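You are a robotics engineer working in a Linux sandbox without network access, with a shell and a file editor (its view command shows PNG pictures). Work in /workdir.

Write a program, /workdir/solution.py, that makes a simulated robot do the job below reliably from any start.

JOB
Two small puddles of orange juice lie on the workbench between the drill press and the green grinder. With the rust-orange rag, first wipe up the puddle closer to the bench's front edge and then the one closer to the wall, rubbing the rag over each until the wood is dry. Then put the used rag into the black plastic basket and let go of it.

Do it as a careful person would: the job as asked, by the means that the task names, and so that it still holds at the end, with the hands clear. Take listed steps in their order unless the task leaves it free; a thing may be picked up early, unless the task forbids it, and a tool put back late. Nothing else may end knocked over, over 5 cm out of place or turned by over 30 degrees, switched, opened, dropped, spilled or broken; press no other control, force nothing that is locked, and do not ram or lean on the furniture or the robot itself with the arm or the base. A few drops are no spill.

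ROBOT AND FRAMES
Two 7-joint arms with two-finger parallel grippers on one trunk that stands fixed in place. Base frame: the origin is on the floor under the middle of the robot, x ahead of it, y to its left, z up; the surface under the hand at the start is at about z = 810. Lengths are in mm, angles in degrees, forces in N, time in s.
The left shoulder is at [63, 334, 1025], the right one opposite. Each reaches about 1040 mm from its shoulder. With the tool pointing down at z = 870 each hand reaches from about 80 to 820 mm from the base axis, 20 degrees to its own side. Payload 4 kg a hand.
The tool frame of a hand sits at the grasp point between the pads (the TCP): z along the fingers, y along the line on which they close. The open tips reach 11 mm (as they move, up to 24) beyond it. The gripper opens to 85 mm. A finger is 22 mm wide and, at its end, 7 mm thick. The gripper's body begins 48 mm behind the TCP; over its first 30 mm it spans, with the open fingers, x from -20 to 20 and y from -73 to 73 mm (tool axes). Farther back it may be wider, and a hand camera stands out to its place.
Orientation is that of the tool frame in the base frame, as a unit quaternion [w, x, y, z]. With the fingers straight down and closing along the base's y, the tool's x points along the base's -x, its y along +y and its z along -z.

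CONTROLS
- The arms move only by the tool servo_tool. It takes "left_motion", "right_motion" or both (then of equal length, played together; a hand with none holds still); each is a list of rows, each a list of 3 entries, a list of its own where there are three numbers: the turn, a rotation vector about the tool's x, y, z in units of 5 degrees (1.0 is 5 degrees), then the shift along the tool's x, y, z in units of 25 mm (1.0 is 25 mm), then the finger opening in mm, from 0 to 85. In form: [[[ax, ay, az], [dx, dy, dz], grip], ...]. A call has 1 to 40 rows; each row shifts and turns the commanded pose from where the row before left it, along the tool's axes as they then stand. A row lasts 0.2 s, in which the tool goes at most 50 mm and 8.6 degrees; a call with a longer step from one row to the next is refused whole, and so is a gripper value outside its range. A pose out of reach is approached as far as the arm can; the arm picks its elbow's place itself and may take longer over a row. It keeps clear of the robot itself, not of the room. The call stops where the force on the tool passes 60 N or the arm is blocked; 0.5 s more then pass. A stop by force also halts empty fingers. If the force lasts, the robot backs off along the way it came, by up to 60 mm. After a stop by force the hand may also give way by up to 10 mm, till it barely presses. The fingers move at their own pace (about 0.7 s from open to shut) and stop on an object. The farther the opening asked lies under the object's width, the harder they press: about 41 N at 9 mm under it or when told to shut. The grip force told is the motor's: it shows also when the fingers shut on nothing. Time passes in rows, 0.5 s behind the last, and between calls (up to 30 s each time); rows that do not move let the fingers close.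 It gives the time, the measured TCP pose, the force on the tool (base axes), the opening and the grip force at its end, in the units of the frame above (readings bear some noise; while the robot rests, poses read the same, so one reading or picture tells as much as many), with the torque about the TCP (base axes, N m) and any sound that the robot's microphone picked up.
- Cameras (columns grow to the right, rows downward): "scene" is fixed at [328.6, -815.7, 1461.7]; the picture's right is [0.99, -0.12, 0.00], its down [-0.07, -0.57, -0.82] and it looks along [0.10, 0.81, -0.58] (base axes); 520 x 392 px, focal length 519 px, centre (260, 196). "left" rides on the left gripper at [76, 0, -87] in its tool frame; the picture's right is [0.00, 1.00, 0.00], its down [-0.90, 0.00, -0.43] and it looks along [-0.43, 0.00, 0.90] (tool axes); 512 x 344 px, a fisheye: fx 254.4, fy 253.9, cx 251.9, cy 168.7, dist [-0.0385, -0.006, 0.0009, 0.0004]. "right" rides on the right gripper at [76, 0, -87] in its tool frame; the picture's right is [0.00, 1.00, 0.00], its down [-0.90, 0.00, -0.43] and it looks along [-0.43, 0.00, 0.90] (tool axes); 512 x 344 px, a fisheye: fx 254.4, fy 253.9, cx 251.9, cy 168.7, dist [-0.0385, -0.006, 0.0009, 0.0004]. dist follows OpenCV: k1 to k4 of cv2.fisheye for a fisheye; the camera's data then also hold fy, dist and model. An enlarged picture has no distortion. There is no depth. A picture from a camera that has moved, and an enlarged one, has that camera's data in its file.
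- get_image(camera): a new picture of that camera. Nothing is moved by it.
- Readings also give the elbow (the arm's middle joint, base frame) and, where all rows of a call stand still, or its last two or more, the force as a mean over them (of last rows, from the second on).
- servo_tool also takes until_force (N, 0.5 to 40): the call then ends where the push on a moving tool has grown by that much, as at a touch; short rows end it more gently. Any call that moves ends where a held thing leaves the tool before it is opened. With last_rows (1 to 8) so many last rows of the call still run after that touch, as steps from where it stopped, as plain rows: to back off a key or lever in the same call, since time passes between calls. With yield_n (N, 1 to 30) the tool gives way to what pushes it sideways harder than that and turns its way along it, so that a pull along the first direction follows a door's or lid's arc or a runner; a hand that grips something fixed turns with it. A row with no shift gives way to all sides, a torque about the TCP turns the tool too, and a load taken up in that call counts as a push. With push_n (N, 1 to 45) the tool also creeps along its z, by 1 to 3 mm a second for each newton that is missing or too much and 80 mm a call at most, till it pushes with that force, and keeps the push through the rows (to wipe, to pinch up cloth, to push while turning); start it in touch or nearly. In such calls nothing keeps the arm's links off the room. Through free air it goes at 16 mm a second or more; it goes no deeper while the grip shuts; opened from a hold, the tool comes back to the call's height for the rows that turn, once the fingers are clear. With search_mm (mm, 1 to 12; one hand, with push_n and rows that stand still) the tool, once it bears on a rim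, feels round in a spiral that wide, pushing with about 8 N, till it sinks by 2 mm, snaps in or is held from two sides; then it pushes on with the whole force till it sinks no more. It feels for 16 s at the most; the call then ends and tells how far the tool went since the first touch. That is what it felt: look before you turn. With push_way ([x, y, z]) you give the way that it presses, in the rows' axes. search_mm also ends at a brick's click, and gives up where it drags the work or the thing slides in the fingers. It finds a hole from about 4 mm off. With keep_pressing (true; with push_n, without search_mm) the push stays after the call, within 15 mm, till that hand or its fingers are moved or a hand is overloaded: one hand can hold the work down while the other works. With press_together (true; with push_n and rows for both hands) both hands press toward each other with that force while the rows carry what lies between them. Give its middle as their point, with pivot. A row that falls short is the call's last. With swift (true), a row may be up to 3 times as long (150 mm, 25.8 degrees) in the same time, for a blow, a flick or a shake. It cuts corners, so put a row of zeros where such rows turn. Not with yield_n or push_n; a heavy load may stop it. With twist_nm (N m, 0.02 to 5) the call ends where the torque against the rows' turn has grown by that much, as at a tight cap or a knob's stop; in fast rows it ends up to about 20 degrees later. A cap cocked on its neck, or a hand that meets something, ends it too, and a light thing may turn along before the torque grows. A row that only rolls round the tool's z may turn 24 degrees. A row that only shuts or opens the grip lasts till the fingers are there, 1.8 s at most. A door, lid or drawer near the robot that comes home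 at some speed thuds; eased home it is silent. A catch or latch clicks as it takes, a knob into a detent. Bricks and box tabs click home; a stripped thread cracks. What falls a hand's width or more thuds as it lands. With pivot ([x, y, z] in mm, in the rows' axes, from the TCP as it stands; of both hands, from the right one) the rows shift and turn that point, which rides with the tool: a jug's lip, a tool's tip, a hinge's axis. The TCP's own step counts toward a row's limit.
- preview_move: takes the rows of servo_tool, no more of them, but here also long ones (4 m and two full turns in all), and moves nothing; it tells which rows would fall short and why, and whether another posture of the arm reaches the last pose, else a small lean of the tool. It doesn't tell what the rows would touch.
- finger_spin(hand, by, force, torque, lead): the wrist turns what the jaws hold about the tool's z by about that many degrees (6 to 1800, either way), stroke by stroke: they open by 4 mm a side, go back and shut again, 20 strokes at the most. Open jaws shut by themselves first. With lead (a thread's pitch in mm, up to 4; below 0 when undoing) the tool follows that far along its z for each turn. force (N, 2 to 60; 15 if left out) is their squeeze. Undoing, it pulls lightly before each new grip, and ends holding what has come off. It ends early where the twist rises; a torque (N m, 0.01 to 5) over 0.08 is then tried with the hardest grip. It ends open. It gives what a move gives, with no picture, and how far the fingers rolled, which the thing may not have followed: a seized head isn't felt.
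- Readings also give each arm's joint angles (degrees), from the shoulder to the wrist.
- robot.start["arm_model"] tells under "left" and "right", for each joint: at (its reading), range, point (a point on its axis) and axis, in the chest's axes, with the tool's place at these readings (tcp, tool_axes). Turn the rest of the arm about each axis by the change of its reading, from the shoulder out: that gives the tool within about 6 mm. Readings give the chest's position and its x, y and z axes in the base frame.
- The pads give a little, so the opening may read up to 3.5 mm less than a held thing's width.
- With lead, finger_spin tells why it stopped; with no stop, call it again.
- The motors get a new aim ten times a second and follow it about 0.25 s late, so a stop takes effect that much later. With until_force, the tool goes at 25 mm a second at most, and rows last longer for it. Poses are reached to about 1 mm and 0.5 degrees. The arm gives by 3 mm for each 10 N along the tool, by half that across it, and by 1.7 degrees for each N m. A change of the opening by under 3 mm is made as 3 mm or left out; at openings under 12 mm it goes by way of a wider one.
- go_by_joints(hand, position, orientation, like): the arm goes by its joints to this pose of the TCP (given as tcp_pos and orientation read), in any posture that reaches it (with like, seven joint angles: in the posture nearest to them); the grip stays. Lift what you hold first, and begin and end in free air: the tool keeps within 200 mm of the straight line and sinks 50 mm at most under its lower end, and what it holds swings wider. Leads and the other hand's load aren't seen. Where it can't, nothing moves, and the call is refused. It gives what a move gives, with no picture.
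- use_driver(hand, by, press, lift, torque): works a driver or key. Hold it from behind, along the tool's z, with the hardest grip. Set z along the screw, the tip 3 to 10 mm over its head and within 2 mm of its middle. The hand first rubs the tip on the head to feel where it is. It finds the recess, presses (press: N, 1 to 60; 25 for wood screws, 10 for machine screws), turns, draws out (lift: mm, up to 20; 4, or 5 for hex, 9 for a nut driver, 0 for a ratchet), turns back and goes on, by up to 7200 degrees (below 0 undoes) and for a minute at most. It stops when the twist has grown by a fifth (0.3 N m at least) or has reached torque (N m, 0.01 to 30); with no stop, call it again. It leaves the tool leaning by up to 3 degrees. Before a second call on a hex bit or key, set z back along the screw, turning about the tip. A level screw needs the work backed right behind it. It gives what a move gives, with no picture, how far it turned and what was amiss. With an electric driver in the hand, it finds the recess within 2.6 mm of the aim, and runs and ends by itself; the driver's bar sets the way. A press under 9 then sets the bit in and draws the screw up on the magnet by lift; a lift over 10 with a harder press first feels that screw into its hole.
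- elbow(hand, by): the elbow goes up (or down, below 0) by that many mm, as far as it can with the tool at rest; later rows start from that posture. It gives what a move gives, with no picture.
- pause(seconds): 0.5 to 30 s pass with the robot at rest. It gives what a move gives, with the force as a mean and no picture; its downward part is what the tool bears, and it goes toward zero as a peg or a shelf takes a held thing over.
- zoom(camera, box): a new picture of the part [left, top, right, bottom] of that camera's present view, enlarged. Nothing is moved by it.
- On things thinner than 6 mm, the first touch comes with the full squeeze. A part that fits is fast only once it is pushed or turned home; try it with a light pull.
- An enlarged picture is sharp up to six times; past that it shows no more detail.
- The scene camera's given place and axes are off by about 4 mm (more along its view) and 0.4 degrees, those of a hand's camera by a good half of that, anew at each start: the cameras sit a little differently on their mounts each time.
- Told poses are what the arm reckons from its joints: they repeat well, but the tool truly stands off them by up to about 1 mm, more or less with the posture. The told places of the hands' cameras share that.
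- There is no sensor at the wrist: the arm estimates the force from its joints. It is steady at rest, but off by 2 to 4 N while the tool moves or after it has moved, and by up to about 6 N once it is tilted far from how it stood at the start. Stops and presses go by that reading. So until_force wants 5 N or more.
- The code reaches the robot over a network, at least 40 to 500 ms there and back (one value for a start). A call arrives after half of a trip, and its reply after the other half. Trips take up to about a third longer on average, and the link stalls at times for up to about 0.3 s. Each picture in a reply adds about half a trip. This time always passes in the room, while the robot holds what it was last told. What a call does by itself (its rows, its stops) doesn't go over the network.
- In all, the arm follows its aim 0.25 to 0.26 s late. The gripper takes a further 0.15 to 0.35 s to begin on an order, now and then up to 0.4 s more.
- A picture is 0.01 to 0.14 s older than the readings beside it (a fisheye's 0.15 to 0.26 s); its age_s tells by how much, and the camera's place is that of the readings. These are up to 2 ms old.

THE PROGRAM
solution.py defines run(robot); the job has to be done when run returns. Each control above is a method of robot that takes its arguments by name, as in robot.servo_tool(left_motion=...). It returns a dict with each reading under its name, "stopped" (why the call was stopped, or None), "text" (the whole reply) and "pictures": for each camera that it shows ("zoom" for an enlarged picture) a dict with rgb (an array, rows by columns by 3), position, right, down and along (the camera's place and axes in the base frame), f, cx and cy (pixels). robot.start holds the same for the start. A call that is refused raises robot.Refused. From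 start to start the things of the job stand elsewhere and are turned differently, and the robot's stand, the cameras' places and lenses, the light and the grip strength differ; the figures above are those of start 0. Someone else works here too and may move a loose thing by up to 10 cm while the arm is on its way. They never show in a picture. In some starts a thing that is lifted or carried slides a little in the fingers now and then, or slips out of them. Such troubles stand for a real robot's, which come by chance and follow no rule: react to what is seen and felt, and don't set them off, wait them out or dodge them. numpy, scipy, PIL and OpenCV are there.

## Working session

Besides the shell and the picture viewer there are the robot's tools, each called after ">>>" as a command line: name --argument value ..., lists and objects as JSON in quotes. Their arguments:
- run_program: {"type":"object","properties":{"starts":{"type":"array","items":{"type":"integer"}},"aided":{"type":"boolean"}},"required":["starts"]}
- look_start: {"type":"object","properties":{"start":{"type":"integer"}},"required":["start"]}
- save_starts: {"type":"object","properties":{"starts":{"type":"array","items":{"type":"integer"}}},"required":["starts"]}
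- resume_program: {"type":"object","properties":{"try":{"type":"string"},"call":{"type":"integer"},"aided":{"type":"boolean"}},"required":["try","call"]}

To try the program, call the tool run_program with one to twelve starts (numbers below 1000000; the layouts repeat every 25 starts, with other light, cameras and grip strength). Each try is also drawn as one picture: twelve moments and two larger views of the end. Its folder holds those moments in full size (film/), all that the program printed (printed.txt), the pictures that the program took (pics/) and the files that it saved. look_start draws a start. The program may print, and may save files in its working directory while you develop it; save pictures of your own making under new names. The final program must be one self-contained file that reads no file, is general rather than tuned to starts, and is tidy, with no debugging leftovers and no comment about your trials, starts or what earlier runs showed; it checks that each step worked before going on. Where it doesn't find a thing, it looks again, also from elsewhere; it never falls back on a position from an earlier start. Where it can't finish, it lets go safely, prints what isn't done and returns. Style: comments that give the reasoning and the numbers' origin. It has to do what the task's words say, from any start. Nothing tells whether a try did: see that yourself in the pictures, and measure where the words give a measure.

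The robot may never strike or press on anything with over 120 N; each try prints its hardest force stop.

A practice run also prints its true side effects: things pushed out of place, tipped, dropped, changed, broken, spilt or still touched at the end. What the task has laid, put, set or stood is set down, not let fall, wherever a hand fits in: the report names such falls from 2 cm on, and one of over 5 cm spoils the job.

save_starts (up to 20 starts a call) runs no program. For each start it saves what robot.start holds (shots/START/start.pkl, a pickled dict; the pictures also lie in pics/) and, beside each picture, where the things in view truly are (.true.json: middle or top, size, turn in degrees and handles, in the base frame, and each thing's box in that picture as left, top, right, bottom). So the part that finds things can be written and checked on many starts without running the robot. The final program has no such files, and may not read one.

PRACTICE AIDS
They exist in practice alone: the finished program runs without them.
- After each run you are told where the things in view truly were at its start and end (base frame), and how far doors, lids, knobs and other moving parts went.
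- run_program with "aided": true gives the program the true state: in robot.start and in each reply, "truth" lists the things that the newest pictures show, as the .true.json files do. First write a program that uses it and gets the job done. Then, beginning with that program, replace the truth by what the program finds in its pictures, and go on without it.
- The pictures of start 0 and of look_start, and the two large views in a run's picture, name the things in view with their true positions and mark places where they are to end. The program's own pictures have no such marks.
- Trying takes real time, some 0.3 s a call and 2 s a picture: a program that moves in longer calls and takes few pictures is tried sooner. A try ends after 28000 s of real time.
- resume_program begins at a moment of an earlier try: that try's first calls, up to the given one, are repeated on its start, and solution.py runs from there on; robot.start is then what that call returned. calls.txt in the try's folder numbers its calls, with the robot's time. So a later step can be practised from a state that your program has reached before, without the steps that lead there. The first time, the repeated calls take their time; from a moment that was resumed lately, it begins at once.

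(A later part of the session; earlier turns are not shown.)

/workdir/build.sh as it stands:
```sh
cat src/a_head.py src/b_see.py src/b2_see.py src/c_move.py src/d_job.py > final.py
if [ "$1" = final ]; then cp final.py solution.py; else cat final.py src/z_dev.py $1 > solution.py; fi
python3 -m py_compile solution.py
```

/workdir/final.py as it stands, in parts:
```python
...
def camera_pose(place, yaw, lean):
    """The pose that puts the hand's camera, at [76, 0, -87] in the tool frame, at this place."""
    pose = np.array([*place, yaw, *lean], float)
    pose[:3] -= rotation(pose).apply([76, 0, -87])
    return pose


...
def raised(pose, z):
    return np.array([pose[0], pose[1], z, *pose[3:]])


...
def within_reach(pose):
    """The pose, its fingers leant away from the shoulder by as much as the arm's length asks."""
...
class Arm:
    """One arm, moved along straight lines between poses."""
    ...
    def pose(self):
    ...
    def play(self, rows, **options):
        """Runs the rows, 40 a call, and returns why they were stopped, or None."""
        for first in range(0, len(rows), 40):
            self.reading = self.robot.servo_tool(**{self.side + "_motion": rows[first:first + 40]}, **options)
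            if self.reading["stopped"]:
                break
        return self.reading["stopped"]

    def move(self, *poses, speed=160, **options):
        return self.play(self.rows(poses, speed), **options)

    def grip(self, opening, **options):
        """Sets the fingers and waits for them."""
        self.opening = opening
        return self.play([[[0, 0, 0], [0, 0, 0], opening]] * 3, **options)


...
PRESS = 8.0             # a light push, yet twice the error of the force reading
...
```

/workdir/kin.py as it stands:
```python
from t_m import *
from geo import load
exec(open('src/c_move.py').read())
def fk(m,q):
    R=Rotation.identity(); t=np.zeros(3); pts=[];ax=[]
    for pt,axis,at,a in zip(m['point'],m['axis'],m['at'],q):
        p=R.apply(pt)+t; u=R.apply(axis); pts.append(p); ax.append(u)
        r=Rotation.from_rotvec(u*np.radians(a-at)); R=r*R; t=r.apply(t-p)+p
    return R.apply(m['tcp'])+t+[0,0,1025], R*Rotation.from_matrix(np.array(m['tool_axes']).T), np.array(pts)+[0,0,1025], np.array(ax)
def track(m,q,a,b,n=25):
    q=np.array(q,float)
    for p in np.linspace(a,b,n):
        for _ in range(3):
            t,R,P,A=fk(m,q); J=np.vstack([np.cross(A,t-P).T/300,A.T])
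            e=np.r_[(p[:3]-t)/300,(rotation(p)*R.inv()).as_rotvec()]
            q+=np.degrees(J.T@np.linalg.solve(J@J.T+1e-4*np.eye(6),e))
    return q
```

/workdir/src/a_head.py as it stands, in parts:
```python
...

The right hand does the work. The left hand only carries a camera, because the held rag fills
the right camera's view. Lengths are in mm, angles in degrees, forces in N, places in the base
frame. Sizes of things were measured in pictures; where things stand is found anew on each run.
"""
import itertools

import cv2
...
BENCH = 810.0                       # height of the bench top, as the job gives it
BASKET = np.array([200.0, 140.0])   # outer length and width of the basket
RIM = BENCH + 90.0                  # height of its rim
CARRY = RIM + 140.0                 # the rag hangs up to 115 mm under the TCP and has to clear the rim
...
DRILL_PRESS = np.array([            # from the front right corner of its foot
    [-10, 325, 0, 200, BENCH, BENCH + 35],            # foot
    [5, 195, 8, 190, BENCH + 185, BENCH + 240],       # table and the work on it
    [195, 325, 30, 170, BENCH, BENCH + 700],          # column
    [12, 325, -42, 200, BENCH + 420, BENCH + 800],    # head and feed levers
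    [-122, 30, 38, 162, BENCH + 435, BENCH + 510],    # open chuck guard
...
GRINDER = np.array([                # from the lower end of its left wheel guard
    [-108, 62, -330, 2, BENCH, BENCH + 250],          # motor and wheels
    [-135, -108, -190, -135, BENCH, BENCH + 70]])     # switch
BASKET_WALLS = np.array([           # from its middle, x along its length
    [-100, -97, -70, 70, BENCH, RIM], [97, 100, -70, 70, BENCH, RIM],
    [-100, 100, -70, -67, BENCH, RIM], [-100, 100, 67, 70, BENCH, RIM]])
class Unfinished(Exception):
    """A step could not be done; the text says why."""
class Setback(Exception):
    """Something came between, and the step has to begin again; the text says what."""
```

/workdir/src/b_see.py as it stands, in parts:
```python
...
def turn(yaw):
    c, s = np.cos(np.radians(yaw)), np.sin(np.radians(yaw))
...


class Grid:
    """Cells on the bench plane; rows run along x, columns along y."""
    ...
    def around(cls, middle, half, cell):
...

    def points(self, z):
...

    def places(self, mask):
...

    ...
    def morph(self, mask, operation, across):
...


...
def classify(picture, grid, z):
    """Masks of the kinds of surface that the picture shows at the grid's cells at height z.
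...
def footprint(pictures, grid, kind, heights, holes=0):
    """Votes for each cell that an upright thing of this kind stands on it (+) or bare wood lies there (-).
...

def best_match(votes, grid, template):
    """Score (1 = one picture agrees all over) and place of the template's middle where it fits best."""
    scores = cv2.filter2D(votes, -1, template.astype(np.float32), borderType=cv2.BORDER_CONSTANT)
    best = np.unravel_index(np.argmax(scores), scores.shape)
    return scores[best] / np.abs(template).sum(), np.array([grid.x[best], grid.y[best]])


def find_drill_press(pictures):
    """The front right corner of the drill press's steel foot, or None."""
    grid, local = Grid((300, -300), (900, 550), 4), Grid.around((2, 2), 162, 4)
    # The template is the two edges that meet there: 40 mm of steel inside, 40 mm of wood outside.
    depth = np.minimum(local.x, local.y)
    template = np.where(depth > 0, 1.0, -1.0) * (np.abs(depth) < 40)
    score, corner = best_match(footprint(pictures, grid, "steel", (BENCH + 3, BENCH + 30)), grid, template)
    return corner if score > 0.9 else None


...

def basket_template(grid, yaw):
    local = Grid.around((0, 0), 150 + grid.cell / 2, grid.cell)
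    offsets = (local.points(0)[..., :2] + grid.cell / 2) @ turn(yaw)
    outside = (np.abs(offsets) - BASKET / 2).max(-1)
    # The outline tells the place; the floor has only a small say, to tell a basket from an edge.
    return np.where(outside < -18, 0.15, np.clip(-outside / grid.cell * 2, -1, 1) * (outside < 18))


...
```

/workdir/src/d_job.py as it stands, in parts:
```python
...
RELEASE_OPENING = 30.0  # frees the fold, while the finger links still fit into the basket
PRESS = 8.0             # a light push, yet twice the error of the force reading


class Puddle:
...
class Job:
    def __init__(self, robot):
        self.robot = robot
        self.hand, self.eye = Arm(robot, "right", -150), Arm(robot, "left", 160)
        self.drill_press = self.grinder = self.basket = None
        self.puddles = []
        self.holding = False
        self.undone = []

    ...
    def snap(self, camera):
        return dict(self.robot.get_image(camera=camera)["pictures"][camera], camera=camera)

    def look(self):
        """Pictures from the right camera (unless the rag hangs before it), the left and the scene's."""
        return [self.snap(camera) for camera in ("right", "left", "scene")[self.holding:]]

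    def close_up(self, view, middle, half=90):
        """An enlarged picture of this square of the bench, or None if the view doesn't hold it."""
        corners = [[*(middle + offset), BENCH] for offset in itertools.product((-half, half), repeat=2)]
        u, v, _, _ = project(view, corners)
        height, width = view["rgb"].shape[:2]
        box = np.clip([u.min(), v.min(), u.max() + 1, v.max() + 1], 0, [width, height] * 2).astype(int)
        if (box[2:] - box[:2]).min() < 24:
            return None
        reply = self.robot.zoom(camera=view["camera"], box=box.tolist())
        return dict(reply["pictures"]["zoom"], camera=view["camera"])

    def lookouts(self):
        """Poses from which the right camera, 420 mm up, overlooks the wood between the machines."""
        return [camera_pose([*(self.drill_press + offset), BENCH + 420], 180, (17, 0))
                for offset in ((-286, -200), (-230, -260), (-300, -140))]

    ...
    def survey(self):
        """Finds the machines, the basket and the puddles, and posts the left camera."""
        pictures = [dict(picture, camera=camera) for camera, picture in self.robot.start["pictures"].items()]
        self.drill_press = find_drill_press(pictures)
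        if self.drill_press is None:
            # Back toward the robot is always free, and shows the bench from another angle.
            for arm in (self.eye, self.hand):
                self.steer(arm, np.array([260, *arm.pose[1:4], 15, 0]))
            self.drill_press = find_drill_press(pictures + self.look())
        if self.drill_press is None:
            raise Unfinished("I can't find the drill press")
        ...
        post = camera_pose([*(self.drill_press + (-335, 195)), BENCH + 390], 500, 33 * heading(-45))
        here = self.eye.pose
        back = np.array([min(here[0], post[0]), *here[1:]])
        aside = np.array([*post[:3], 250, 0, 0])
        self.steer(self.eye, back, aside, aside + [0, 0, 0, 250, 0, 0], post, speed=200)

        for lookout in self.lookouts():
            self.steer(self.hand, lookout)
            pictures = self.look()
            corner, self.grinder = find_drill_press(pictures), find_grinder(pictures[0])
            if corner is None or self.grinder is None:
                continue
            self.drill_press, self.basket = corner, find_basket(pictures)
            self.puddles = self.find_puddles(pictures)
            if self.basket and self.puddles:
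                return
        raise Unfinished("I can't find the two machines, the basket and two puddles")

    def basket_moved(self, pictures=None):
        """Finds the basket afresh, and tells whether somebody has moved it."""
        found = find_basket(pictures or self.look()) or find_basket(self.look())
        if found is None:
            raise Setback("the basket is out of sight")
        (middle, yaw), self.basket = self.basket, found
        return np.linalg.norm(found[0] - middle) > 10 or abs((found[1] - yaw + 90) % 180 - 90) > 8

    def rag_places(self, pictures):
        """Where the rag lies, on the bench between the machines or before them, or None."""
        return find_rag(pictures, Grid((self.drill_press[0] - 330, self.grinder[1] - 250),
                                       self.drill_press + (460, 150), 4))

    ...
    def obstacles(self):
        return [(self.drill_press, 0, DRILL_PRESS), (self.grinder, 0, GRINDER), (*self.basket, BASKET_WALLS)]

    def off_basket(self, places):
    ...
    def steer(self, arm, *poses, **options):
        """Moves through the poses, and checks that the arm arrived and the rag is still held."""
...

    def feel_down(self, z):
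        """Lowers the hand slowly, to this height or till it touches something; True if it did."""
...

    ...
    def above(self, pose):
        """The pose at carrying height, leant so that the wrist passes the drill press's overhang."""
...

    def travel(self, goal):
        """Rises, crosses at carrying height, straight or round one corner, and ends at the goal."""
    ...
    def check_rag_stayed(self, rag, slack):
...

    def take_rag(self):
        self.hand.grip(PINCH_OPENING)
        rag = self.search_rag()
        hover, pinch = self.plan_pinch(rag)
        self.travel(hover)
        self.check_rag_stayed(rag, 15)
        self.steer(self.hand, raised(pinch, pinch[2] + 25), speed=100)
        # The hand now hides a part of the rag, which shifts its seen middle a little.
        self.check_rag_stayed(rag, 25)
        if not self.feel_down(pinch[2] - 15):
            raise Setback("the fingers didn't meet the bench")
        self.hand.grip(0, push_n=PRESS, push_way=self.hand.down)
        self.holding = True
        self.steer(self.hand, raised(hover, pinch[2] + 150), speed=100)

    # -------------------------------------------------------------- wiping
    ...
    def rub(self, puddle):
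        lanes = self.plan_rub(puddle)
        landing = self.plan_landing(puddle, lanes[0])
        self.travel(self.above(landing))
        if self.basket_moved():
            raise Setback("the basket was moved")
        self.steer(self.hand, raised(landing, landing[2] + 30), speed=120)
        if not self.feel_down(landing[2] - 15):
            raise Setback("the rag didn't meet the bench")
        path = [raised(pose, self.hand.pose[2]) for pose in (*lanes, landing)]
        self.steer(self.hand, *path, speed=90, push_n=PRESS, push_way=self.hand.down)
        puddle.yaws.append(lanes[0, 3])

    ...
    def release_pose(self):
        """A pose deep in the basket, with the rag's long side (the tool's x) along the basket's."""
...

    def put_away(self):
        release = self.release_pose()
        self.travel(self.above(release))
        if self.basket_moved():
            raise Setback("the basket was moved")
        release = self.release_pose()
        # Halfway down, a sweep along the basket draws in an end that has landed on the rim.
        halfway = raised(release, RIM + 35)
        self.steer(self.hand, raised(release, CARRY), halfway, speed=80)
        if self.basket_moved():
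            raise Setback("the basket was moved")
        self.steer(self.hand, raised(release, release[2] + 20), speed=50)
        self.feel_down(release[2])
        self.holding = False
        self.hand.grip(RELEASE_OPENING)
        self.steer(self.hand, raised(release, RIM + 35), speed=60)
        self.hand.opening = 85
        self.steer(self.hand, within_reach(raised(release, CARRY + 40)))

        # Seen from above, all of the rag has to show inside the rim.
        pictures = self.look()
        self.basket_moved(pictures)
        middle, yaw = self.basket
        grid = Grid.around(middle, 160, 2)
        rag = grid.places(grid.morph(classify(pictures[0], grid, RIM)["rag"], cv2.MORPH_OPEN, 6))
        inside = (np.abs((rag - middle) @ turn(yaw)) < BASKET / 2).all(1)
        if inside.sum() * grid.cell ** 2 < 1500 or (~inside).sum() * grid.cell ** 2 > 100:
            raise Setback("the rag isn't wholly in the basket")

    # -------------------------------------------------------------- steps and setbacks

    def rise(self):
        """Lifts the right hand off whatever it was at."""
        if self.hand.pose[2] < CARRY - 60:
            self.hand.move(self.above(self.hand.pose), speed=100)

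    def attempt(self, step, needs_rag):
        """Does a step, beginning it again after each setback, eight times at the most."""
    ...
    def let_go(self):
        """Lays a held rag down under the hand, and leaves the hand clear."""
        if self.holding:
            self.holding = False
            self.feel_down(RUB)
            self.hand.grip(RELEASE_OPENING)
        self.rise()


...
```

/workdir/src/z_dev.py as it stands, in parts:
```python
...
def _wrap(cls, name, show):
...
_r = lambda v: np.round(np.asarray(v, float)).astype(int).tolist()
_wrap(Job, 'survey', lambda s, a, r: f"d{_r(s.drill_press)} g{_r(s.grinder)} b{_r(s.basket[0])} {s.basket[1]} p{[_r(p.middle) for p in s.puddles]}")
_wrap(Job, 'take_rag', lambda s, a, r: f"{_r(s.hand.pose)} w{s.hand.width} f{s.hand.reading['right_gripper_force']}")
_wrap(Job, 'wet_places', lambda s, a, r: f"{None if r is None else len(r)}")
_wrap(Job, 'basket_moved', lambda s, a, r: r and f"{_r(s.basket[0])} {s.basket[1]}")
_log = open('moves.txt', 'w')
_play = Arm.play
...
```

```bash
cd /workdir && python3 - <<'E'
s=open('src/b_see.py').read()
a=s.index('def best_match'); b=s.index('def find_drill_press')
s=s[:a]+'''def fit(votes, template):
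    """How well the template fits with its middle on each cell; 1 if one picture agrees all over."""
    scores = cv2.filter2D(votes, -1, template.astype(np.float32), borderType=cv2.BORDER_CONSTANT)
    return scores / np.abs(template).sum()


'''+s[b:]
s=s.replace('''    score, corner = best_match(footprint(pictures, grid, "steel", (BENCH + 3, BENCH + 30)), grid, template)
    return corner if score > 0.9 else None
''','''    fits = fit(footprint(pictures, grid, "steel", (BENCH + 3, BENCH + 30)), template)
    return grid.places(fits == fits.max())[0] if fits.max() > 0.9 else None
''')
a=s.index('def basket_template')
s=s[:a]+'''def basket_fits(pictures, grid, yaws):
    """How well a basket fits at each of these yaws and each cell."""
    votes = footprint(pictures, grid, "basket", (BENCH + 3, RIM - 2), holes=26)
    offsets = Grid.around((0, 0), 150 + grid.cell / 2, grid.cell).points(0)[..., :2] + grid.cell / 2
    fits = []
    for yaw in yaws:
        outside = (np.abs(offsets @ turn(yaw)) - BASKET / 2).max(-1)
        # The outline tells the place; the floor has only a small say, to tell a basket from an edge.
        outline = np.clip(-outside / grid.cell * 2, -1, 1) * (outside < 18)
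        fits.append(fit(votes, np.where(outside < -18, 0.15, outline)))
    return np.array(fits)


def find_basket(pictures):
    """The basket's middle and the direction of its length, or None."""
    def search(grid, yaws):
        fits = basket_fits(pictures, grid, yaws)
        best = fits.max((1, 2)).argmax()
        return fits.max(), grid.places(fits[best] == fits.max())[0], yaws[best]

    _, middle, yaw = search(Grid((150, -600), (900, 350), 6), range(0, 180, 8))
    score, middle, yaw = search(Grid.around(middle, 200, 2), range(yaw - 8, yaw + 9, 2))
    # Two cameras with a free view score 0.95 or more, three 1.5 or more.
    return (middle, yaw) if score > 0.8 else None


def basket_doubt(pictures, middle, yaw):
    """By how much a basket fits better anywhere within 120 mm than at this place.

    The hand and the rag may hide most of it: that lowers both fits alike. The cameras' own errors
    come to 8 mm and 3 degrees, so that much still counts as the same place.
    """
    grid, yaws = Grid.around(middle, 260, 2), np.arange(yaw - 24, yaw + 25, 3)
    fits = basket_fits(pictures, grid, yaws)
    distance = np.hypot(grid.x - middle[0], grid.y - middle[1])
    return fits[:, distance < 120].max() - fits[abs(yaws - yaw) <= 3][:, distance <= 8].max()
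'''
open('src/b_see.py','w').write(s)

s=open('src/d_job.py').read()
def rep(a,b,n=1):
    global s
    assert s.count(a)==n,(a,s.count(a)); s=s.replace(a,b)
rep('''PRESS = 8.0             # a light push, yet twice the error of the force reading
''','''PRESS = 8.0             # a light push, yet twice the error of the force reading
DOUBT = 0.08            # a basket at rest gives a doubt of 0.04 at most, one moved by 50 mm 0.2 or more
''')
rep('''        self.puddles = []
        self.holding = False
''','''        self.doubt_allowed = DOUBT
        self.puddles = []
        self.holding = False
        self.taken_from = None   # the pose above the place where the rag lay
''')
rep('''        return dict(self.robot.get_image(camera=camera)["pictures"][camera], camera=camera)

    def look(self):
        """Pictures from the right camera (unless the rag hangs before it), the left and the scene's."""
        return [self.snap(camera) for camera in ("right", "left", "scene")[self.holding:]]
''','''        return self.labelled(self.robot.get_image(camera=camera)["pictures"][camera], camera)

    def labelled(self, picture, camera):
        """The picture with what it takes to tell where the camera's own fingers are."""
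        return dict(picture, camera=camera, opening=(self.hand if camera == "right" else self.eye).width)

    def look(self):
        return [self.snap(camera) for camera in ("right", "left", "scene")]
''')
rep('''        return dict(reply["pictures"]["zoom"], camera=view["camera"])
''','''        return self.labelled(reply["pictures"]["zoom"], view["camera"])
''')
rep('''        """Poses from which the right camera, 420 mm up, overlooks the wood between the machines."""
        return [camera_pose(''','''        """Poses of the right hand from which the cameras overlook the wood between the machines."""
        if self.holding:
            # Well back, the rag hangs over the bench but not before the basket, as the left camera
            # sees it; and the right camera looks past the rag's side toward the front.
            return [within_reach([*(self.drill_press + offset), CARRY + 50, yaw, 0, 0])
                    for offset, yaw in (((120, -200), 90), ((60, -220), 45), ((-60, -160), 120))]
        return [camera_pose(''')
rep('''[dict(picture, camera=camera) for camera, picture in self.robot.start["pictures"].items()]''','''[self.labelled(picture, camera) for camera, picture in self.robot.start["pictures"].items()]''')
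a=s.index('    def basket_moved'); b=s.index('    def rag_places')
s=s[:a]+'''    def check_basket(self):
        """Checks that nobody has moved the basket; if it seems so, finds it afresh from the lookouts."""
        doubt = basket_doubt([self.snap("left"), self.snap("scene")], *self.basket)
        if doubt < self.doubt_allowed:
            return
        for lookout in self.lookouts():
            self.travel(lookout)
            found = find_basket(self.look())
            if found:
                if np.linalg.norm(found[0] - self.basket[0]) < 10:
                    self.doubt_allowed = doubt + DOUBT   # that view misleads, and would do so again
                self.basket = found
                raise Setback("the basket seemed to have moved")
        raise Unfinished("I can't find the basket any more")

'''+s[b:]
rep('''        return [(self.drill_press, 0, DRILL_PRESS), (self.grinder, 0, GRINDER), (*self.basket, BASKET_WALLS)]
''','''        things = [(self.drill_press, 0, DRILL_PRESS), (self.grinder, 0, GRINDER),
                  (*(self.basket or (None, 0)), BASKET_WALLS)]
        return [thing for thing in things if thing[0] is not None]
''')
rep('''            pictures = self.look()
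            rag = self.rag_places(pictures)
            if rag is not None:
                self.basket_moved(pictures)
                return rag
''','''            rag = self.rag_places(self.look())
            if rag is not None:
                return rag
''')
rep('''        self.travel(hover)
        self.check_rag_stayed(rag, 15)
''','''        self.travel(hover)
        self.check_basket()
        self.check_rag_stayed(rag, 15)
''')
rep('''        self.holding = True
        self.steer(self.hand, raised(hover, pinch[2] + 150), speed=100)
''','''        self.holding, self.taken_from = True, raised(hover, pinch[2] + 150)
        self.steer(self.hand, self.taken_from, speed=100)
''')
rep('''        self.travel(self.above(landing))
        if self.basket_moved():
            raise Setback("the basket was moved")
''','''        self.travel(self.above(landing))
        self.check_basket()
''')
a=s.index('    def put_away'); b=s.index('    # -------------------------------------------------------------- steps and')
s=s[:a]+'''    def put_away(self):
        self.check_basket()
        release = self.release_pose()
        # From 70 mm higher, even a rag held by one end hangs clear of the rim.
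        self.travel(self.above(raised(release, CARRY + 70)))
        self.check_basket()
        self.steer(self.hand, raised(release, CARRY), raised(release, RIM + 35), speed=80)
        self.check_basket()
        self.steer(self.hand, raised(release, release[2] + 20), speed=50)
        self.feel_down(release[2])
        self.holding = False
        self.hand.grip(RELEASE_OPENING)
        self.steer(self.hand, raised(release, RIM + 35), speed=60)
        self.hand.opening = 85
        self.steer(self.hand, within_reach(raised(release, CARRY + 40)))
        self.check_rag_inside()

    def check_rag_inside(self):
        """Seen from above, the rag has to show inside the rim, whose place is known to 10 mm."""
        self.check_basket()
        middle, yaw = self.basket
        grid = Grid.around(middle, 160, 2)
        rag = grid.places(grid.morph(classify(self.snap("right"), grid, RIM)["rag"], cv2.MORPH_OPEN, 6))
        inside = (np.abs((rag - middle) @ turn(yaw)) < BASKET / 2 + 10).all(1)
        if inside.sum() * grid.cell ** 2 < 1500 or (~inside).sum() * grid.cell ** 2 > 150:
            raise Setback("the rag isn't wholly in the basket")

'''+s[b:]
rep('''        """Lays a held rag down under the hand, and leaves the hand clear."""
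        if self.holding:
            self.holding = False
''','''        """Lays a held rag back where it came from, or else under the hand, and leaves the hand clear."""
        with contextlib.suppress(Setback, self.robot.Refused):
            if self.holding:
                self.travel(self.taken_from)
        if self.holding:
            self.holding = False
''')
open('src/d_job.py','w').write(s)
s=open('src/a_head.py').read()
rep('import itertools\n','import contextlib\nimport itertools\n')
rep('''The right hand does the work. The left hand only carries a camera, because the held rag fills
the right camera's view.''','''The right hand does the work. The left hand only carries a camera, because the held rag hides
much of the right camera's view.''')
open('src/a_head.py','w').write(s)
s=open('src/z_dev.py').read()
rep('''_wrap(Job, 'basket_moved', lambda s, a, r: r and f"{_r(s.basket[0])} {s.basket[1]}")
''','''_bd, _fb = basket_doubt, find_basket
def basket_doubt(*a):
    d = _bd(*a)
    if d > 0.03: print('doubt', round(float(d), 2))
    return d
def find_basket(p):
    f = _fb(p); print('basket', f and (_r(f[0]), f[1])); return f
''')
rep(''' b{_r(s.basket[0])} {s.basket[1]}''','')
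open('src/z_dev.py','w').write(s)
E
sh build.sh; cat t_plan.py
```

```text
import sys,time
from kin import fk,track,offset
from geo import load,truth
exec(open('final.py').read())
np.set_printoptions(linewidth=200,suppress=True)
class Mock:
    def __init__(s,d): s.start=d; s.r=dict(d); s.path=[]; s.t=0
    def servo_tool(s,right_motion=None,left_motion=None,**o):
        side='right' if right_motion else 'left'; r=dict(s.r)
        p=np.array(r[side+'_tcp_pos'],float); R=Rotation.from_quat(np.roll(r[side+'_orientation'],-1))
        for a,d,g in right_motion or left_motion:
            a=np.array(a)*5; assert np.linalg.norm(d)*25<=50 and (np.linalg.norm(a)<=8.6 or np.abs(a[:2]).max()<1e-6 and abs(a[2])<=24),(a,d)
            p=p+R.apply(np.array(d)*25); R=R*Rotation.from_rotvec(a,degrees=True); s.t+=.2
            if side=='right': s.path.append((p,R))
        r[side+'_tcp_pos']=p; r[side+'_orientation']=np.roll(R.as_quat(),1); r['stopped']=None; r[side+'_gripper_width']=max(g,3); s.r=r; s.t+=.8
        return r
r0=lambda v:np.round(v).astype(int).tolist()
for s in map(int,sys.argv[1:]):
    d=load(s); o=offset(s); T=truth(s); m=Mock(d); j=Job(m); t0=time.time()
    j.drill_press=o+(502,130); j.grinder=o+(518,-298); B=T['plastic basket']; j.basket=(np.array(B['centre'][:2]),int(B['yaw'])%180)
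    ring=np.array([heading(a) for a in range(0,360,5)])
    j.puddles=[Puddle(o+(368,70)+ring*(41,36)),Puddle(o+(548,-47)+ring*(40,37))]
    j.basket_moved=lambda *a:False; j.check_rag_stayed=lambda *a:None
    g=Grid(o+(670,-102),o+(870,-2),4); j.search_rag=lambda:g.places(g.x>0)
    def fd(z): j.hand.move(raised(j.hand.pose,z+15),speed=25); out.append(r0(j.hand.pose-np.pad(o,(0,4)))); return True
    j.feel_down=fd; out=[]
    j.steer(j.hand,j.lookouts()[0]); j.take_rag(); sh=[]
    for p in j.puddles:
        for k in range(2):
            L=j.plan_rub(p); sh.append(r0(j.off_basket(L[:,:2])[0].min()-j.off_basket(p.outline)[0].min())); j.rub(p)
    rel=j.release_pose(); j.travel(within_reach(raised(rel,CARRY))); j.steer(j.hand,raised(rel,CARRY),rel)
    P=np.array([p for p,_ in m.path]); Rs=Rotation.concatenate([R for _,R in m.path])
    # joints along the way
    q=np.array(d['right_joint angles'],float); am=d['arm_model']['right']; Q=[];E=[]
    for p,R in m.path[::2]:
        for _ in range(3):
            t,Rr,Pp,A=fk(am,q); J=np.vstack([np.cross(A,t-Pp).T/300,A.T]); e=np.r_[(p-t)/300,(R*Rr.inv()).as_rotvec()]
            q=q+np.degrees(J.T@np.linalg.solve(J@J.T+1e-3*np.eye(6),e))
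        Q.append(q)
    Q=np.array(Q)
    sp=hand_spheres(30); C=P[:,None]+sp[:,:3]@Rs.as_matrix().transpose(0,2,1); gm=[]
    for lm,yaw,boxes in j.obstacles[:2]:
        loc=np.dstack([C[...,:2]-lm,C[...,2]]); gm.append(min((np.linalg.norm(loc-np.clip(loc,b[::2],b[1::2]),axis=-1)-sp[:,3]).min() for b in boxes))
    print(s,r0(o),'pinch',out[0],'rubs',[x[3:] for x in out[1:]],sh,'rel',r0(rel-np.pad(j.basket[0],(0,4))),'gap',r0(gm),'j7',r0([Q[:,6].min(),Q[:,6].max()]),'j6',r0(Q[:,5].max()),'%.0fs'%m.t)
```

```bash
cd /workdir && python3 - <<'E'
s=open('src/d_job.py').read()
a='''        self.check_basket()
        middle, yaw = self.basket
        grid = Grid.around(middle, 160, 2)
        rag = grid.places(grid.morph(classify(self.snap("right"), grid, RIM)["rag"], cv2.MORPH_OPEN, 6))
'''
b='''        pictures = self.look()
        middle, yaw = self.basket = find_basket(pictures) or self.basket
        grid = Grid.around(middle, 160, 2)
        rag = grid.places(grid.morph(classify(pictures[0], grid, RIM)["rag"], cv2.MORPH_OPEN, 6))
'''
assert a in s; open('src/d_job.py','w').write(s.replace(a,b))
E
sh build.sh; for s in 31 39 42 47; do echo $s; sed -n 6,13p runs/011_start$s/moves.txt | sed 's/ j \[.*\] el \[[^]]*\]//' | cut -c1-130; done
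```

```text
31
24.2 right 8 ['until_force'] [758, -4, 832, 30, 13, 8] w 65.2 0.2 F [0, 0, 3] stopped in row 8 (right hand): the force on the tool
30.2 right 3 ['push_n', 'push_way'] [758, -5, 838, 30, 14, 7] w 3.5 8.4 F [2, -1, 8]  
32.4 right 8 [] [720, -25, 978, 30, 12, 8] w 3.5 8.5 F [1, 0, -1]  
36.2 right 15 [] [352, 78, 1041, 30, 0, 0] w 3.5 8.3 F [1, 0, 0]  
38.1 right 4 [] [352, 77, 1040, 30, 0, 0] w 3.5 8.1 F [0, 1, -1]  
40.8 right 8 [] [352, 76, 866, 30, 0, 0] w 3.5 8.3 F [2, 0, 1]  
43.1 right 9 ['until_force'] [352, 76, 838, 30, 0, 0] w 3.5 7.9 F [2, 0, 2] stopped in row 8 (right hand): the force on the tool c
49.7 right 30 ['push_n', 'push_way'] [350, 80, 837, 30, 0, 0] w 3.5 9.0 F [-2, 3, 7]  
39
31.6 right 8 ['until_force'] [854, 48, 833, 30, 30, 17] w 65.2 0.1 F [0, 1, 2] stopped in row 8 (right hand): the force on the too
37.8 right 3 ['push_n', 'push_way'] [855, 47, 838, 30, 31, 18] w 4.0 7.2 F [1, 0, 8]  
40.3 right 9 [] [774, 2, 974, 30, 30, 17] w 3.2 4.9 F [1, 1, -1]  
45.0 right 19 [] [517, 181, 1040, 105, 9, 10] w 3.2 5.0 F [0, 0, 1]  
48.2 right 8 [] [516, 181, 868, 105, 2, 2] w 3.2 5.5 F [-2, 3, 2]  
50.6 right 10 ['until_force'] [516, 182, 840, 105, 1, 1] w 3.2 5.1 F [0, -1, 2] stopped in row 8 (right hand): the force on the to
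58.1 right 34 ['push_n', 'push_way'] [515, 180, 837, 105, 2, 1] w 3.2 4.9 F [-3, -1, 7]  
62.5 right 18 [] [518, 182, 1036, 30, 9, 11] w 3.2 5.2 F [0, 0, -2]  
42
26.2 right 8 ['until_force'] [803, -3, 832, 30, 22, 12] w 65.3 0.6 F [0, 0, 0] stopped in row 8 (right hand): the force on the too
32.3 right 3 ['push_n', 'push_way'] [805, -3, 838, 30, 22, 13] w 5.1 5.0 F [2, 0, 8]  
34.7 right 9 [] [743, -38, 976, 30, 21, 12] w 4.8 3.8 F [-1, 1, 0]  
38.8 right 16 [] [444, 81, 1040, 30, 0, 0] w 4.8 2.9 F [1, 1, -1]  
41.6 right 8 [] [444, 83, 866, 30, 0, 0] w 4.8 3.5 F [1, 0, -2]  
44.0 right 9 ['until_force'] [445, 83, 838, 30, 0, 0] w 4.8 4.2 F [1, 0, 1] stopped in row 8 (right hand): the force on the tool c
51.5 right 34 ['push_n', 'push_way'] [441, 84, 836, 30, 0, 0] w 4.8 4.2 F [-3, 1, 10]  
55.8 right 18 [] [379, 120, 1035, -45, 0, -1] w 4.8 3.1 F [2, 0, 0]  
47
24.1 right 9 ['until_force'] [803, 47, 833, 30, 26, 15] w 65.3 0.1 F [1, 0, -2] stopped in row 9 (right hand): the force on the to
30.1 right 3 ['push_n', 'push_way'] [806, 47, 838, 30, 27, 15] w 4.3 10.4 F [2, -2, 8]  
32.6 right 9 [] [733, 9, 970, 30, 25, 14] w 4.0 10.1 F [1, -2, -4]  
37.6 right 21 [] [401, 205, 1040, 105, 2, 3] w 4.0 10.5 F [1, -1, 0]  
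40.2 right 8 [] [402, 205, 868, 105, 0, 0] w 4.0 10.1 F [2, 1, -1]  
42.6 right 10 ['until_force'] [402, 205, 840, 105, 0, 0] w 4.0 10.5 F [1, 0, 1] stopped in row 9 (right hand): the force on the to
50.3 right 35 ['push_n', 'push_way'] [401, 203, 836, 105, 0, 0] w 4.0 10.4 F [2, -6, 9]  
55.1 right 20 [] [399, 204, 1034, 15, 2, 4] w 4.0 10.5 F [0, 2, -1]  
```

```bash
cd /workdir && for r in runs/011_start{31,39,42,47,40} runs/010* runs/009*; do echo $r; [ -f $r/moves.txt ] && grep right $r/moves.txt | sed -E 's/^([0-9.]+) right ([0-9]+) (\[[^]]*\]) (\[[^]]*\]) w ([0-9.]+) ([0-9.]+) .*/\1:\5\/\6/' | tr '\n' ' '; echo; done; sed -n 20,26p runs/011_start42/calls.txt
```

```text
runs/011_start31
10.1:85.2/0.1 13.3:65.2/0.1 19.4:65.2/0.0 21.7:65.2/0.0 24.2:65.2/0.2 30.2:3.5/8.4 32.4:3.5/8.5 36.2:3.5/8.3 38.1:3.5/8.1 40.8:3.5/8.3 43.1:3.5/7.9 49.7:3.5/9.0 54.0:3.5/8.6 56.4:3.5/8.1 58.5:3.5/8.9 65.3:3.5/9.0 68.3:3.5/8.3 71.8:3.5/8.5 74.3:3.5/7.9 76.6:3.5/8.8 84.2:3.5/8.7 89.2:3.5/7.9 91.5:3.5/8.0 93.8:3.5/8.5 100.6:3.5/8.5 104.0:3.5/8.4 106.7:3.2/8.4 109.2:3.2/8.2 111.5:3.2/7.9 112.9:3.2/8.7 114.5:30.5/0.0 116.5:30.5/0.1 118.2:85.2/0.1 
runs/011_start39
10.5:85.2/0.1 17.4:65.2/0.0 24.7:65.2/0.0 28.2:65.2/0.0 31.6:65.2/0.1 37.8:4.0/7.2 40.3:3.2/4.9 45.0:3.2/5.0 48.2:3.2/5.5 50.6:3.2/5.1 58.1:3.2/4.9 62.5:3.2/5.2 65.7:3.2/4.9 68.1:3.2/4.8 75.5:3.2/4.7 78.7:3.2/5.0 81.8:3.2/5.0 84.9:3.2/5.0 87.3:3.2/5.3 93.7:3.6/5.9 98.6:3.2/4.4 101.5:3.2/5.1 104.1:3.2/4.9 111.0:3.2/5.8 114.2:3.2/4.9 117.6:3.2/4.9 120.8:3.2/4.3 123.8:3.2/4.9 125.5:3.2/4.7 127.6:30.0/0.0 129.8:30.0/0.1 131.5:84.8/0.1 
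runs/011_start42
9.9:85.3/0.0 13.5:65.3/0.1 20.2:65.3/0.0 23.1:65.3/0.0 26.2:65.3/0.6 32.3:5.1/5.0 34.7:4.8/3.8 38.8:4.8/2.9 41.6:4.8/3.5 44.0:4.8/4.2 51.5:4.8/4.2 55.8:4.8/3.1 58.5:4.8/3.0 60.7:4.8/3.5 67.6:4.8/3.7 71.1:4.8/3.1 73.8:4.8/3.5 76.6:4.8/4.0 79.0:4.8/3.5 85.7:4.8/3.5 90.0:4.8/3.0 92.7:4.8/2.9 95.1:4.8/3.4 101.8:4.4/3.1 104.9:4.8/3.7 109.0:4.8/3.3 111.9:4.8/3.4 114.6:4.8/3.3 116.0:4.8/2.9 117.7:29.6/0.0 119.8:29.6/0.1 121.9:85.3/0.1 
runs/011_start47
8.9:85.1/0.2 11.9:65.3/0.1 18.5:65.3/0.1 21.1:65.3/0.1 24.1:65.3/0.1 30.1:4.3/10.4 32.6:4.0/10.1 37.6:4.0/10.5 40.2:4.0/10.1 42.6:4.0/10.5 50.3:4.0/10.4 55.1:4.0/10.5 57.5:4.0/10.3 59.7:4.0/10.3 66.6:4.0/10.5 70.0:4.0/10.1 73.2:4.0/10.5 75.8:4.0/10.6 78.1:4.0/10.4 84.3:4.0/10.5 89.2:4.0/10.1 91.6:4.0/9.7 93.8:4.0/9.9 100.4:4.0/10.8 104.2:4.0/10.8 107.1:4.0/9.9 109.9:4.0/10.0 112.5:4.0/10.0 114.1:4.0/9.6 115.9:30.0/0.1 117.9:30.0/0.2 119.5:85.1/0.1 
runs/011_start40
10.0:85.2/0.0 13.1:65.2/0.1 19.1:65.2/0.0 21.4:65.2/0.1 23.7:65.2/0.2 29.6:3.5/6.9 31.8:3.5/7.1 35.8:3.5/7.3 37.8:3.5/7.1 39.9:3.5/6.6 42.0:3.5/6.6 44.1:3.5/6.8 46.2:3.5/7.2 48.4:3.5/7.5 50.5:3.5/6.9 60.3:3.5/7.4 62.9:30.5/0.1 65.5:30.5/0.1 
runs/010_start20

runs/010_start3

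runs/009_start12

runs/009_start18

20 23.6 s get_image
21 23.8 s get_image
22 26.2 s servo_tool
23 32.3 s servo_tool
24 34.7 s servo_tool
25 38.8 s servo_tool
26 39.0 s get_image
```

```bash
cd /workdir && cat > e8.py <<'E'

def run(robot):
    a = Arm(robot, 'right', -150); a.opening = 65
    def show(t): print(t, a.reading['clock'], _r(a.pose), a.width, a.reading['right_gripper_force'], _r(a.reading['right_wrist_force']), a.reading['text'][:300] if a.reading['stopped'] else '')
    show('start')
    a.grip(14, push_n=PRESS, push_way=a.down); show('gather')
    a.grip(0); show('shut')
    a.move(raised(a.pose, a.pose[2] + 120), speed=100); show('lift')
    robot.get_image(camera='right'); robot.get_image(camera='left')
    a.reading = robot.pause(seconds=2); show('pause')
E
sh build.sh e8.py
```

```text
(no output)
```

>>> resume_program --try "011_start42" --call 22

```text
start 42: the program ran to its end; ended at 41 s after 6 calls; force stops 0; side effects: rag is still touched; rag was laid on the spill, not wiped over it; picture: runs/012_start42/film.png
truly, at the start (base frame, mm): shop rag middle [820.0, -2.0, 811.0], its own corners [[921.0, -51.0, 811.0], [919.0, -51.0, 813.0], [721.0, -46.0, 812.0], [721.0, -49.0, 811.0]], 52% lying open; plastic basket middle [402.0, -112.0, 855.0], turned 146.0 degrees; drill press guard middle [506.0, 280.0, 1300.0], turned to 85.0 degrees (shut 0.0, open 85.0); wire wheel middle [540.0, -275.0, 970.0], turned to 0.0 degrees (shut 0.0, open 360.0); drill press chuck middle [640.0, 280.0, 1207.0], turned to 0.0 degrees (shut 0.0, open 360.0); drill press quill middle [640.0, 280.0, 1307.0], slid to -0.0 (shut 0.0, open 70.0); bench grinder switch middle [450.0, -410.0, 853.0], turned to -0.0 degrees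 (shut 0.0, open 50.0); drill press feed lever middle [690.0, 176.0, 1370.0], turned to -0.0 degrees (shut 0.0, open 120.0); aluminium spacer middle [430.0, 290.0, 820.0], turned -90.0 degrees; buffing wheel middle [540.0, -585.0, 970.0], turned to 0.0 degrees (shut 0.0, open 360.0)
truly, at the end (base frame, mm): shop rag middle [813.0, 0.0, 908.0], its own corners [[839.0, -32.0, 856.0], [843.0, -32.0, 860.0], [746.0, -58.0, 917.0], [761.0, -69.0, 911.0]], 22% lying open; plastic basket middle [402.0, -112.0, 855.0], turned 146.0 degrees; drill press plug middle [977.0, 80.0, 980.0], turned -90.0 degrees; drill press cord middle [938.0, 132.0, 841.0]; drill press guard middle [506.0, 280.0, 1300.0], turned to 85.0 degrees (shut 0.0, open 85.0); angle bracket middle [800.0, -239.0, 835.0], turned -90.0 degrees; drill press chuck middle [640.0, 280.0, 1207.0], turned to 0.0 degrees (shut 0.0, open 360.0); drill press quill middle [640.0, 280.0, 1307.0], slid to -0.0 (shut 0.0, open 70.0); aluminium spacer middle [430.0, 290.0, 820.0], turned -90.0 degrees; wire wheel middle [540.0, -275.0, 970.0], turned to 0.0 degrees (shut 0.0, open 360.0); pine cleat middle [430.0, 400.0, 820.0], turned -90.0 degrees
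truly, parts that move: drill press guard turns from 0 (shut) to 85 (open) degrees: 85 at the start, 85 to 85 on the way, 85 at the end; wire wheel turns from 0 (shut) to 360 (open) degrees: 0 at the start, 0 to 0 on the way, 0 at the end; drill press chuck turns from 0 (shut) to 360 (open) degrees: 0 at the start, 0 to 0 on the way, 0 at the end; drill press quill slides from 0 (shut) to 70 (open) mm: -0 at the start, -0 to -0 on the way, -0 at the end; bench grinder switch turns from 0 (shut) to 50 (open) degrees: -0 at the start, -0 to -0 on the way, -0 at the end; drill press feed lever turns from 0 (shut) to 120 (open) degrees: -0 at the start, -0 to -0 on the way, -0 at the end; buffing wheel turns from 0 (shut) to 360 (open) degrees: 0 at the start, 0 to 0 on the way, 0 at the end
start 26.2 [803, -3, 832, 30, 22, 12] 65.3 0.0 [0, 0, 0] clock: 26.2
left_tcp_pos: [292.3, 301.6, 1168.6]
left_orientation: [0.256, 0.328, 0.901, -0.119]
left_wrist_force: [0.5, -0.1, -1.2]
left_ft_torque: [-0.26, 0.08, 0.12]
left_gripper_width: 85.3
left_gripper_force: 0.0
left_joint angles: [-68.3, -24.9, -13.9, 110.0, -38.6, 99.0, -88.7]
left_elbow: [-
gather 29.3 [804, -2, 838, 30, 23, 13] 11.9 1.0 [2, 1, 8] 
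shut 35.3 [804, -3, 838, 30, 23, 13] 4.8 6.9 [1, 0, 9] 
lift 37.4 [804, -2, 949, 30, 21, 12] 4.4 6.5 [0, -1, 0] 
pause 40.6 [804, -3, 949, 30, 21, 12] 4.4 6.1 [0, -1, 0]
```

```bash
cd /workdir && cat > e8.py <<'E'

def run(robot):
    a = Arm(robot, 'right', -150); a.opening = 65
    def show(t): print(t, a.reading['clock'], _r(a.pose), a.width, a.reading['right_gripper_force'], _r(a.reading['right_wrist_force']))
    def g(o, n=1, **k): a.opening = o; a.play([[[0,0,0],[0,0,0],o]]*n, **k); show(f'grip {o}')
    g(0, 1, push_n=PRESS, push_way=a.down)
    print(a.reading['text'][-500:])
    g(0)
    g(3.5)
    g(0)
    g(0)
    a.move(raised(a.pose, a.pose[2] + 120), speed=100); show('lift')
    a.reading = robot.pause(seconds=2); show('pause')
E
sh build.sh e8.py
```

```text
(no output)
```

>>> resume_program --try "011_start42" --call 22

```text
start 42: the program ran to its end; ended at 45 s after 7 calls; force stops 0; side effects: rag is still touched; rag was laid on the spill, not wiped over it; picture: runs/013_start42/film.png
truly, at the start (base frame, mm): shop rag middle [820.0, -2.0, 811.0], its own corners [[921.0, -51.0, 811.0], [919.0, -51.0, 813.0], [721.0, -46.0, 812.0], [721.0, -49.0, 811.0]], 52% lying open; plastic basket middle [402.0, -112.0, 855.0], turned 146.0 degrees; drill press guard middle [506.0, 280.0, 1300.0], turned to 85.0 degrees (shut 0.0, open 85.0); wire wheel middle [540.0, -275.0, 970.0], turned to 0.0 degrees (shut 0.0, open 360.0); drill press chuck middle [640.0, 280.0, 1207.0], turned to 0.0 degrees (shut 0.0, open 360.0); drill press quill middle [640.0, 280.0, 1307.0], slid to -0.0 (shut 0.0, open 70.0); bench grinder switch middle [450.0, -410.0, 853.0], turned to -0.0 degrees (shut 0.0, open 50.0); drill press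 feed lever middle [690.0, 176.0, 1370.0], turned to -0.0 degrees (shut 0.0, open 120.0); aluminium spacer middle [430.0, 290.0, 820.0], turned -90.0 degrees; buffing wheel middle [540.0, -585.0, 970.0], turned to 0.0 degrees (shut 0.0, open 360.0)
truly, at the end (base frame, mm): shop rag middle [813.0, 0.0, 909.0], its own corners [[838.0, -32.0, 857.0], [842.0, -32.0, 862.0], [747.0, -60.0, 917.0], [762.0, -70.0, 911.0]], 22% lying open; plastic basket middle [402.0, -112.0, 855.0], turned 146.0 degrees; drill press plug middle [977.0, 80.0, 980.0], turned -90.0 degrees; drill press cord middle [938.0, 132.0, 841.0]; drill press guard middle [506.0, 280.0, 1300.0], turned to 85.0 degrees (shut 0.0, open 85.0); angle bracket middle [800.0, -239.0, 835.0], turned -90.0 degrees; drill press chuck middle [640.0, 280.0, 1207.0], turned to 0.0 degrees (shut 0.0, open 360.0); drill press quill middle [640.0, 280.0, 1307.0], slid to -0.0 (shut 0.0, open 70.0); aluminium spacer middle [430.0, 290.0, 820.0], turned -90.0 degrees; wire wheel middle [540.0, -275.0, 970.0], turned to 0.0 degrees (shut 0.0, open 360.0); pine cleat middle [430.0, 400.0, 820.0], turned -90.0 degrees
truly, parts that move: drill press guard turns from 0 (shut) to 85 (open) degrees: 85 at the start, 85 to 85 on the way, 85 at the end; wire wheel turns from 0 (shut) to 360 (open) degrees: 0 at the start, 0 to 0 on the way, 0 at the end; drill press chuck turns from 0 (shut) to 360 (open) degrees: 0 at the start, 0 to 0 on the way, 0 at the end; drill press quill slides from 0 (shut) to 70 (open) mm: -0 at the start, -0 to -0 on the way, -0 at the end; bench grinder switch turns from 0 (shut) to 50 (open) degrees: -0 at the start, -0 to -0 on the way, -0 at the end; drill press feed lever turns from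 0 (shut) to 120 (open) degrees: -0 at the start, -0 to -0 on the way, -0 at the end; buffing wheel turns from 0 (shut) to 360 (open) degrees: 0 at the start, 0 to 0 on the way, 0 at the end
grip 0 31.9 [805, -3, 838, 30, 22, 13] 5.1 5.1 [0, -1, 8]
1.1, 166.0, 1406.0]
right_tcp_pos: [804.9, -3.1, 838.1]
right_orientation: [-0.055, 0.942, 0.252, 0.213]
right_wrist_force: [0.2, -0.6, 8.4]
right_ft_torque: [-0.08, -0.1, -0.1]
right_gripper_width: 5.1
right_gripper_force: 5.1
right_joint angles: [18.7, 65.3, -12.6, 41.3, 10.6, 48.9, 3.3]
right_elbow: [423.0, -213.1, 1201.9]
right joints allow a turn about the tool's z of: [200.0, -190.0]
chest position: [-0.3, -0.0, 1024.9]
chest axes: [[1.0, 0.0, 0.0002], [0.0, 1.0, 0.0], [-0.0002, 0.0, 1.0]]
grip 0 32.7 [805, -3, 838, 30, 22, 13] 5.1 4.8 [0, -1, 8]
grip 3.5 34.0 [805, -3, 838, 30, 22, 13] 4.8 4.1 [0, 0, 1]
grip 0 39.7 [805, -3, 838, 30, 22, 13] 4.8 4.0 [0, 0, 1]
grip 0 40.6 [805, -3, 838, 30, 22, 13] 4.8 4.2 [0, 0, 1]
lift 42.6 [803, -3, 950, 30, 22, 12] 4.8 3.8 [2, 1, -3]
pause 45.3 [804, -3, 950, 30, 22, 12] 4.8 3.7 [2, 1, -3]
```

```bash
cd /workdir && sh build.sh && sed -i 's/j.basket_moved=lambda \*a:False/j.check_basket=lambda *a:False/' t_plan.py && python3 t_plan.py 24 15 2>&1 | cut -c1-250
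```

```text
24 [0, 0] pinch [763, -55, 834, 15, 14, 4] rubs [[15, 0, 0], [-60, 0, 0], [-75, 0, 0], [0, 0, 0]] [7, -11, 7, -6] rel [0, 0, 854, -79, 0, 0] gap [28, 63] j7 [-128, 144] j6 90 87s
15 [50, 50] pinch [761, -58, 833, 30, 22, 13] rubs [[30, 0, 0], [-45, 0, 0], [-45, 0, 0], [30, 0, 0]] [-6, -13, 7, -11] rel [-7, 0, 853, 6, 16, 0] gap [31, 9] j7 [-103, 145] j6 94 87s
```

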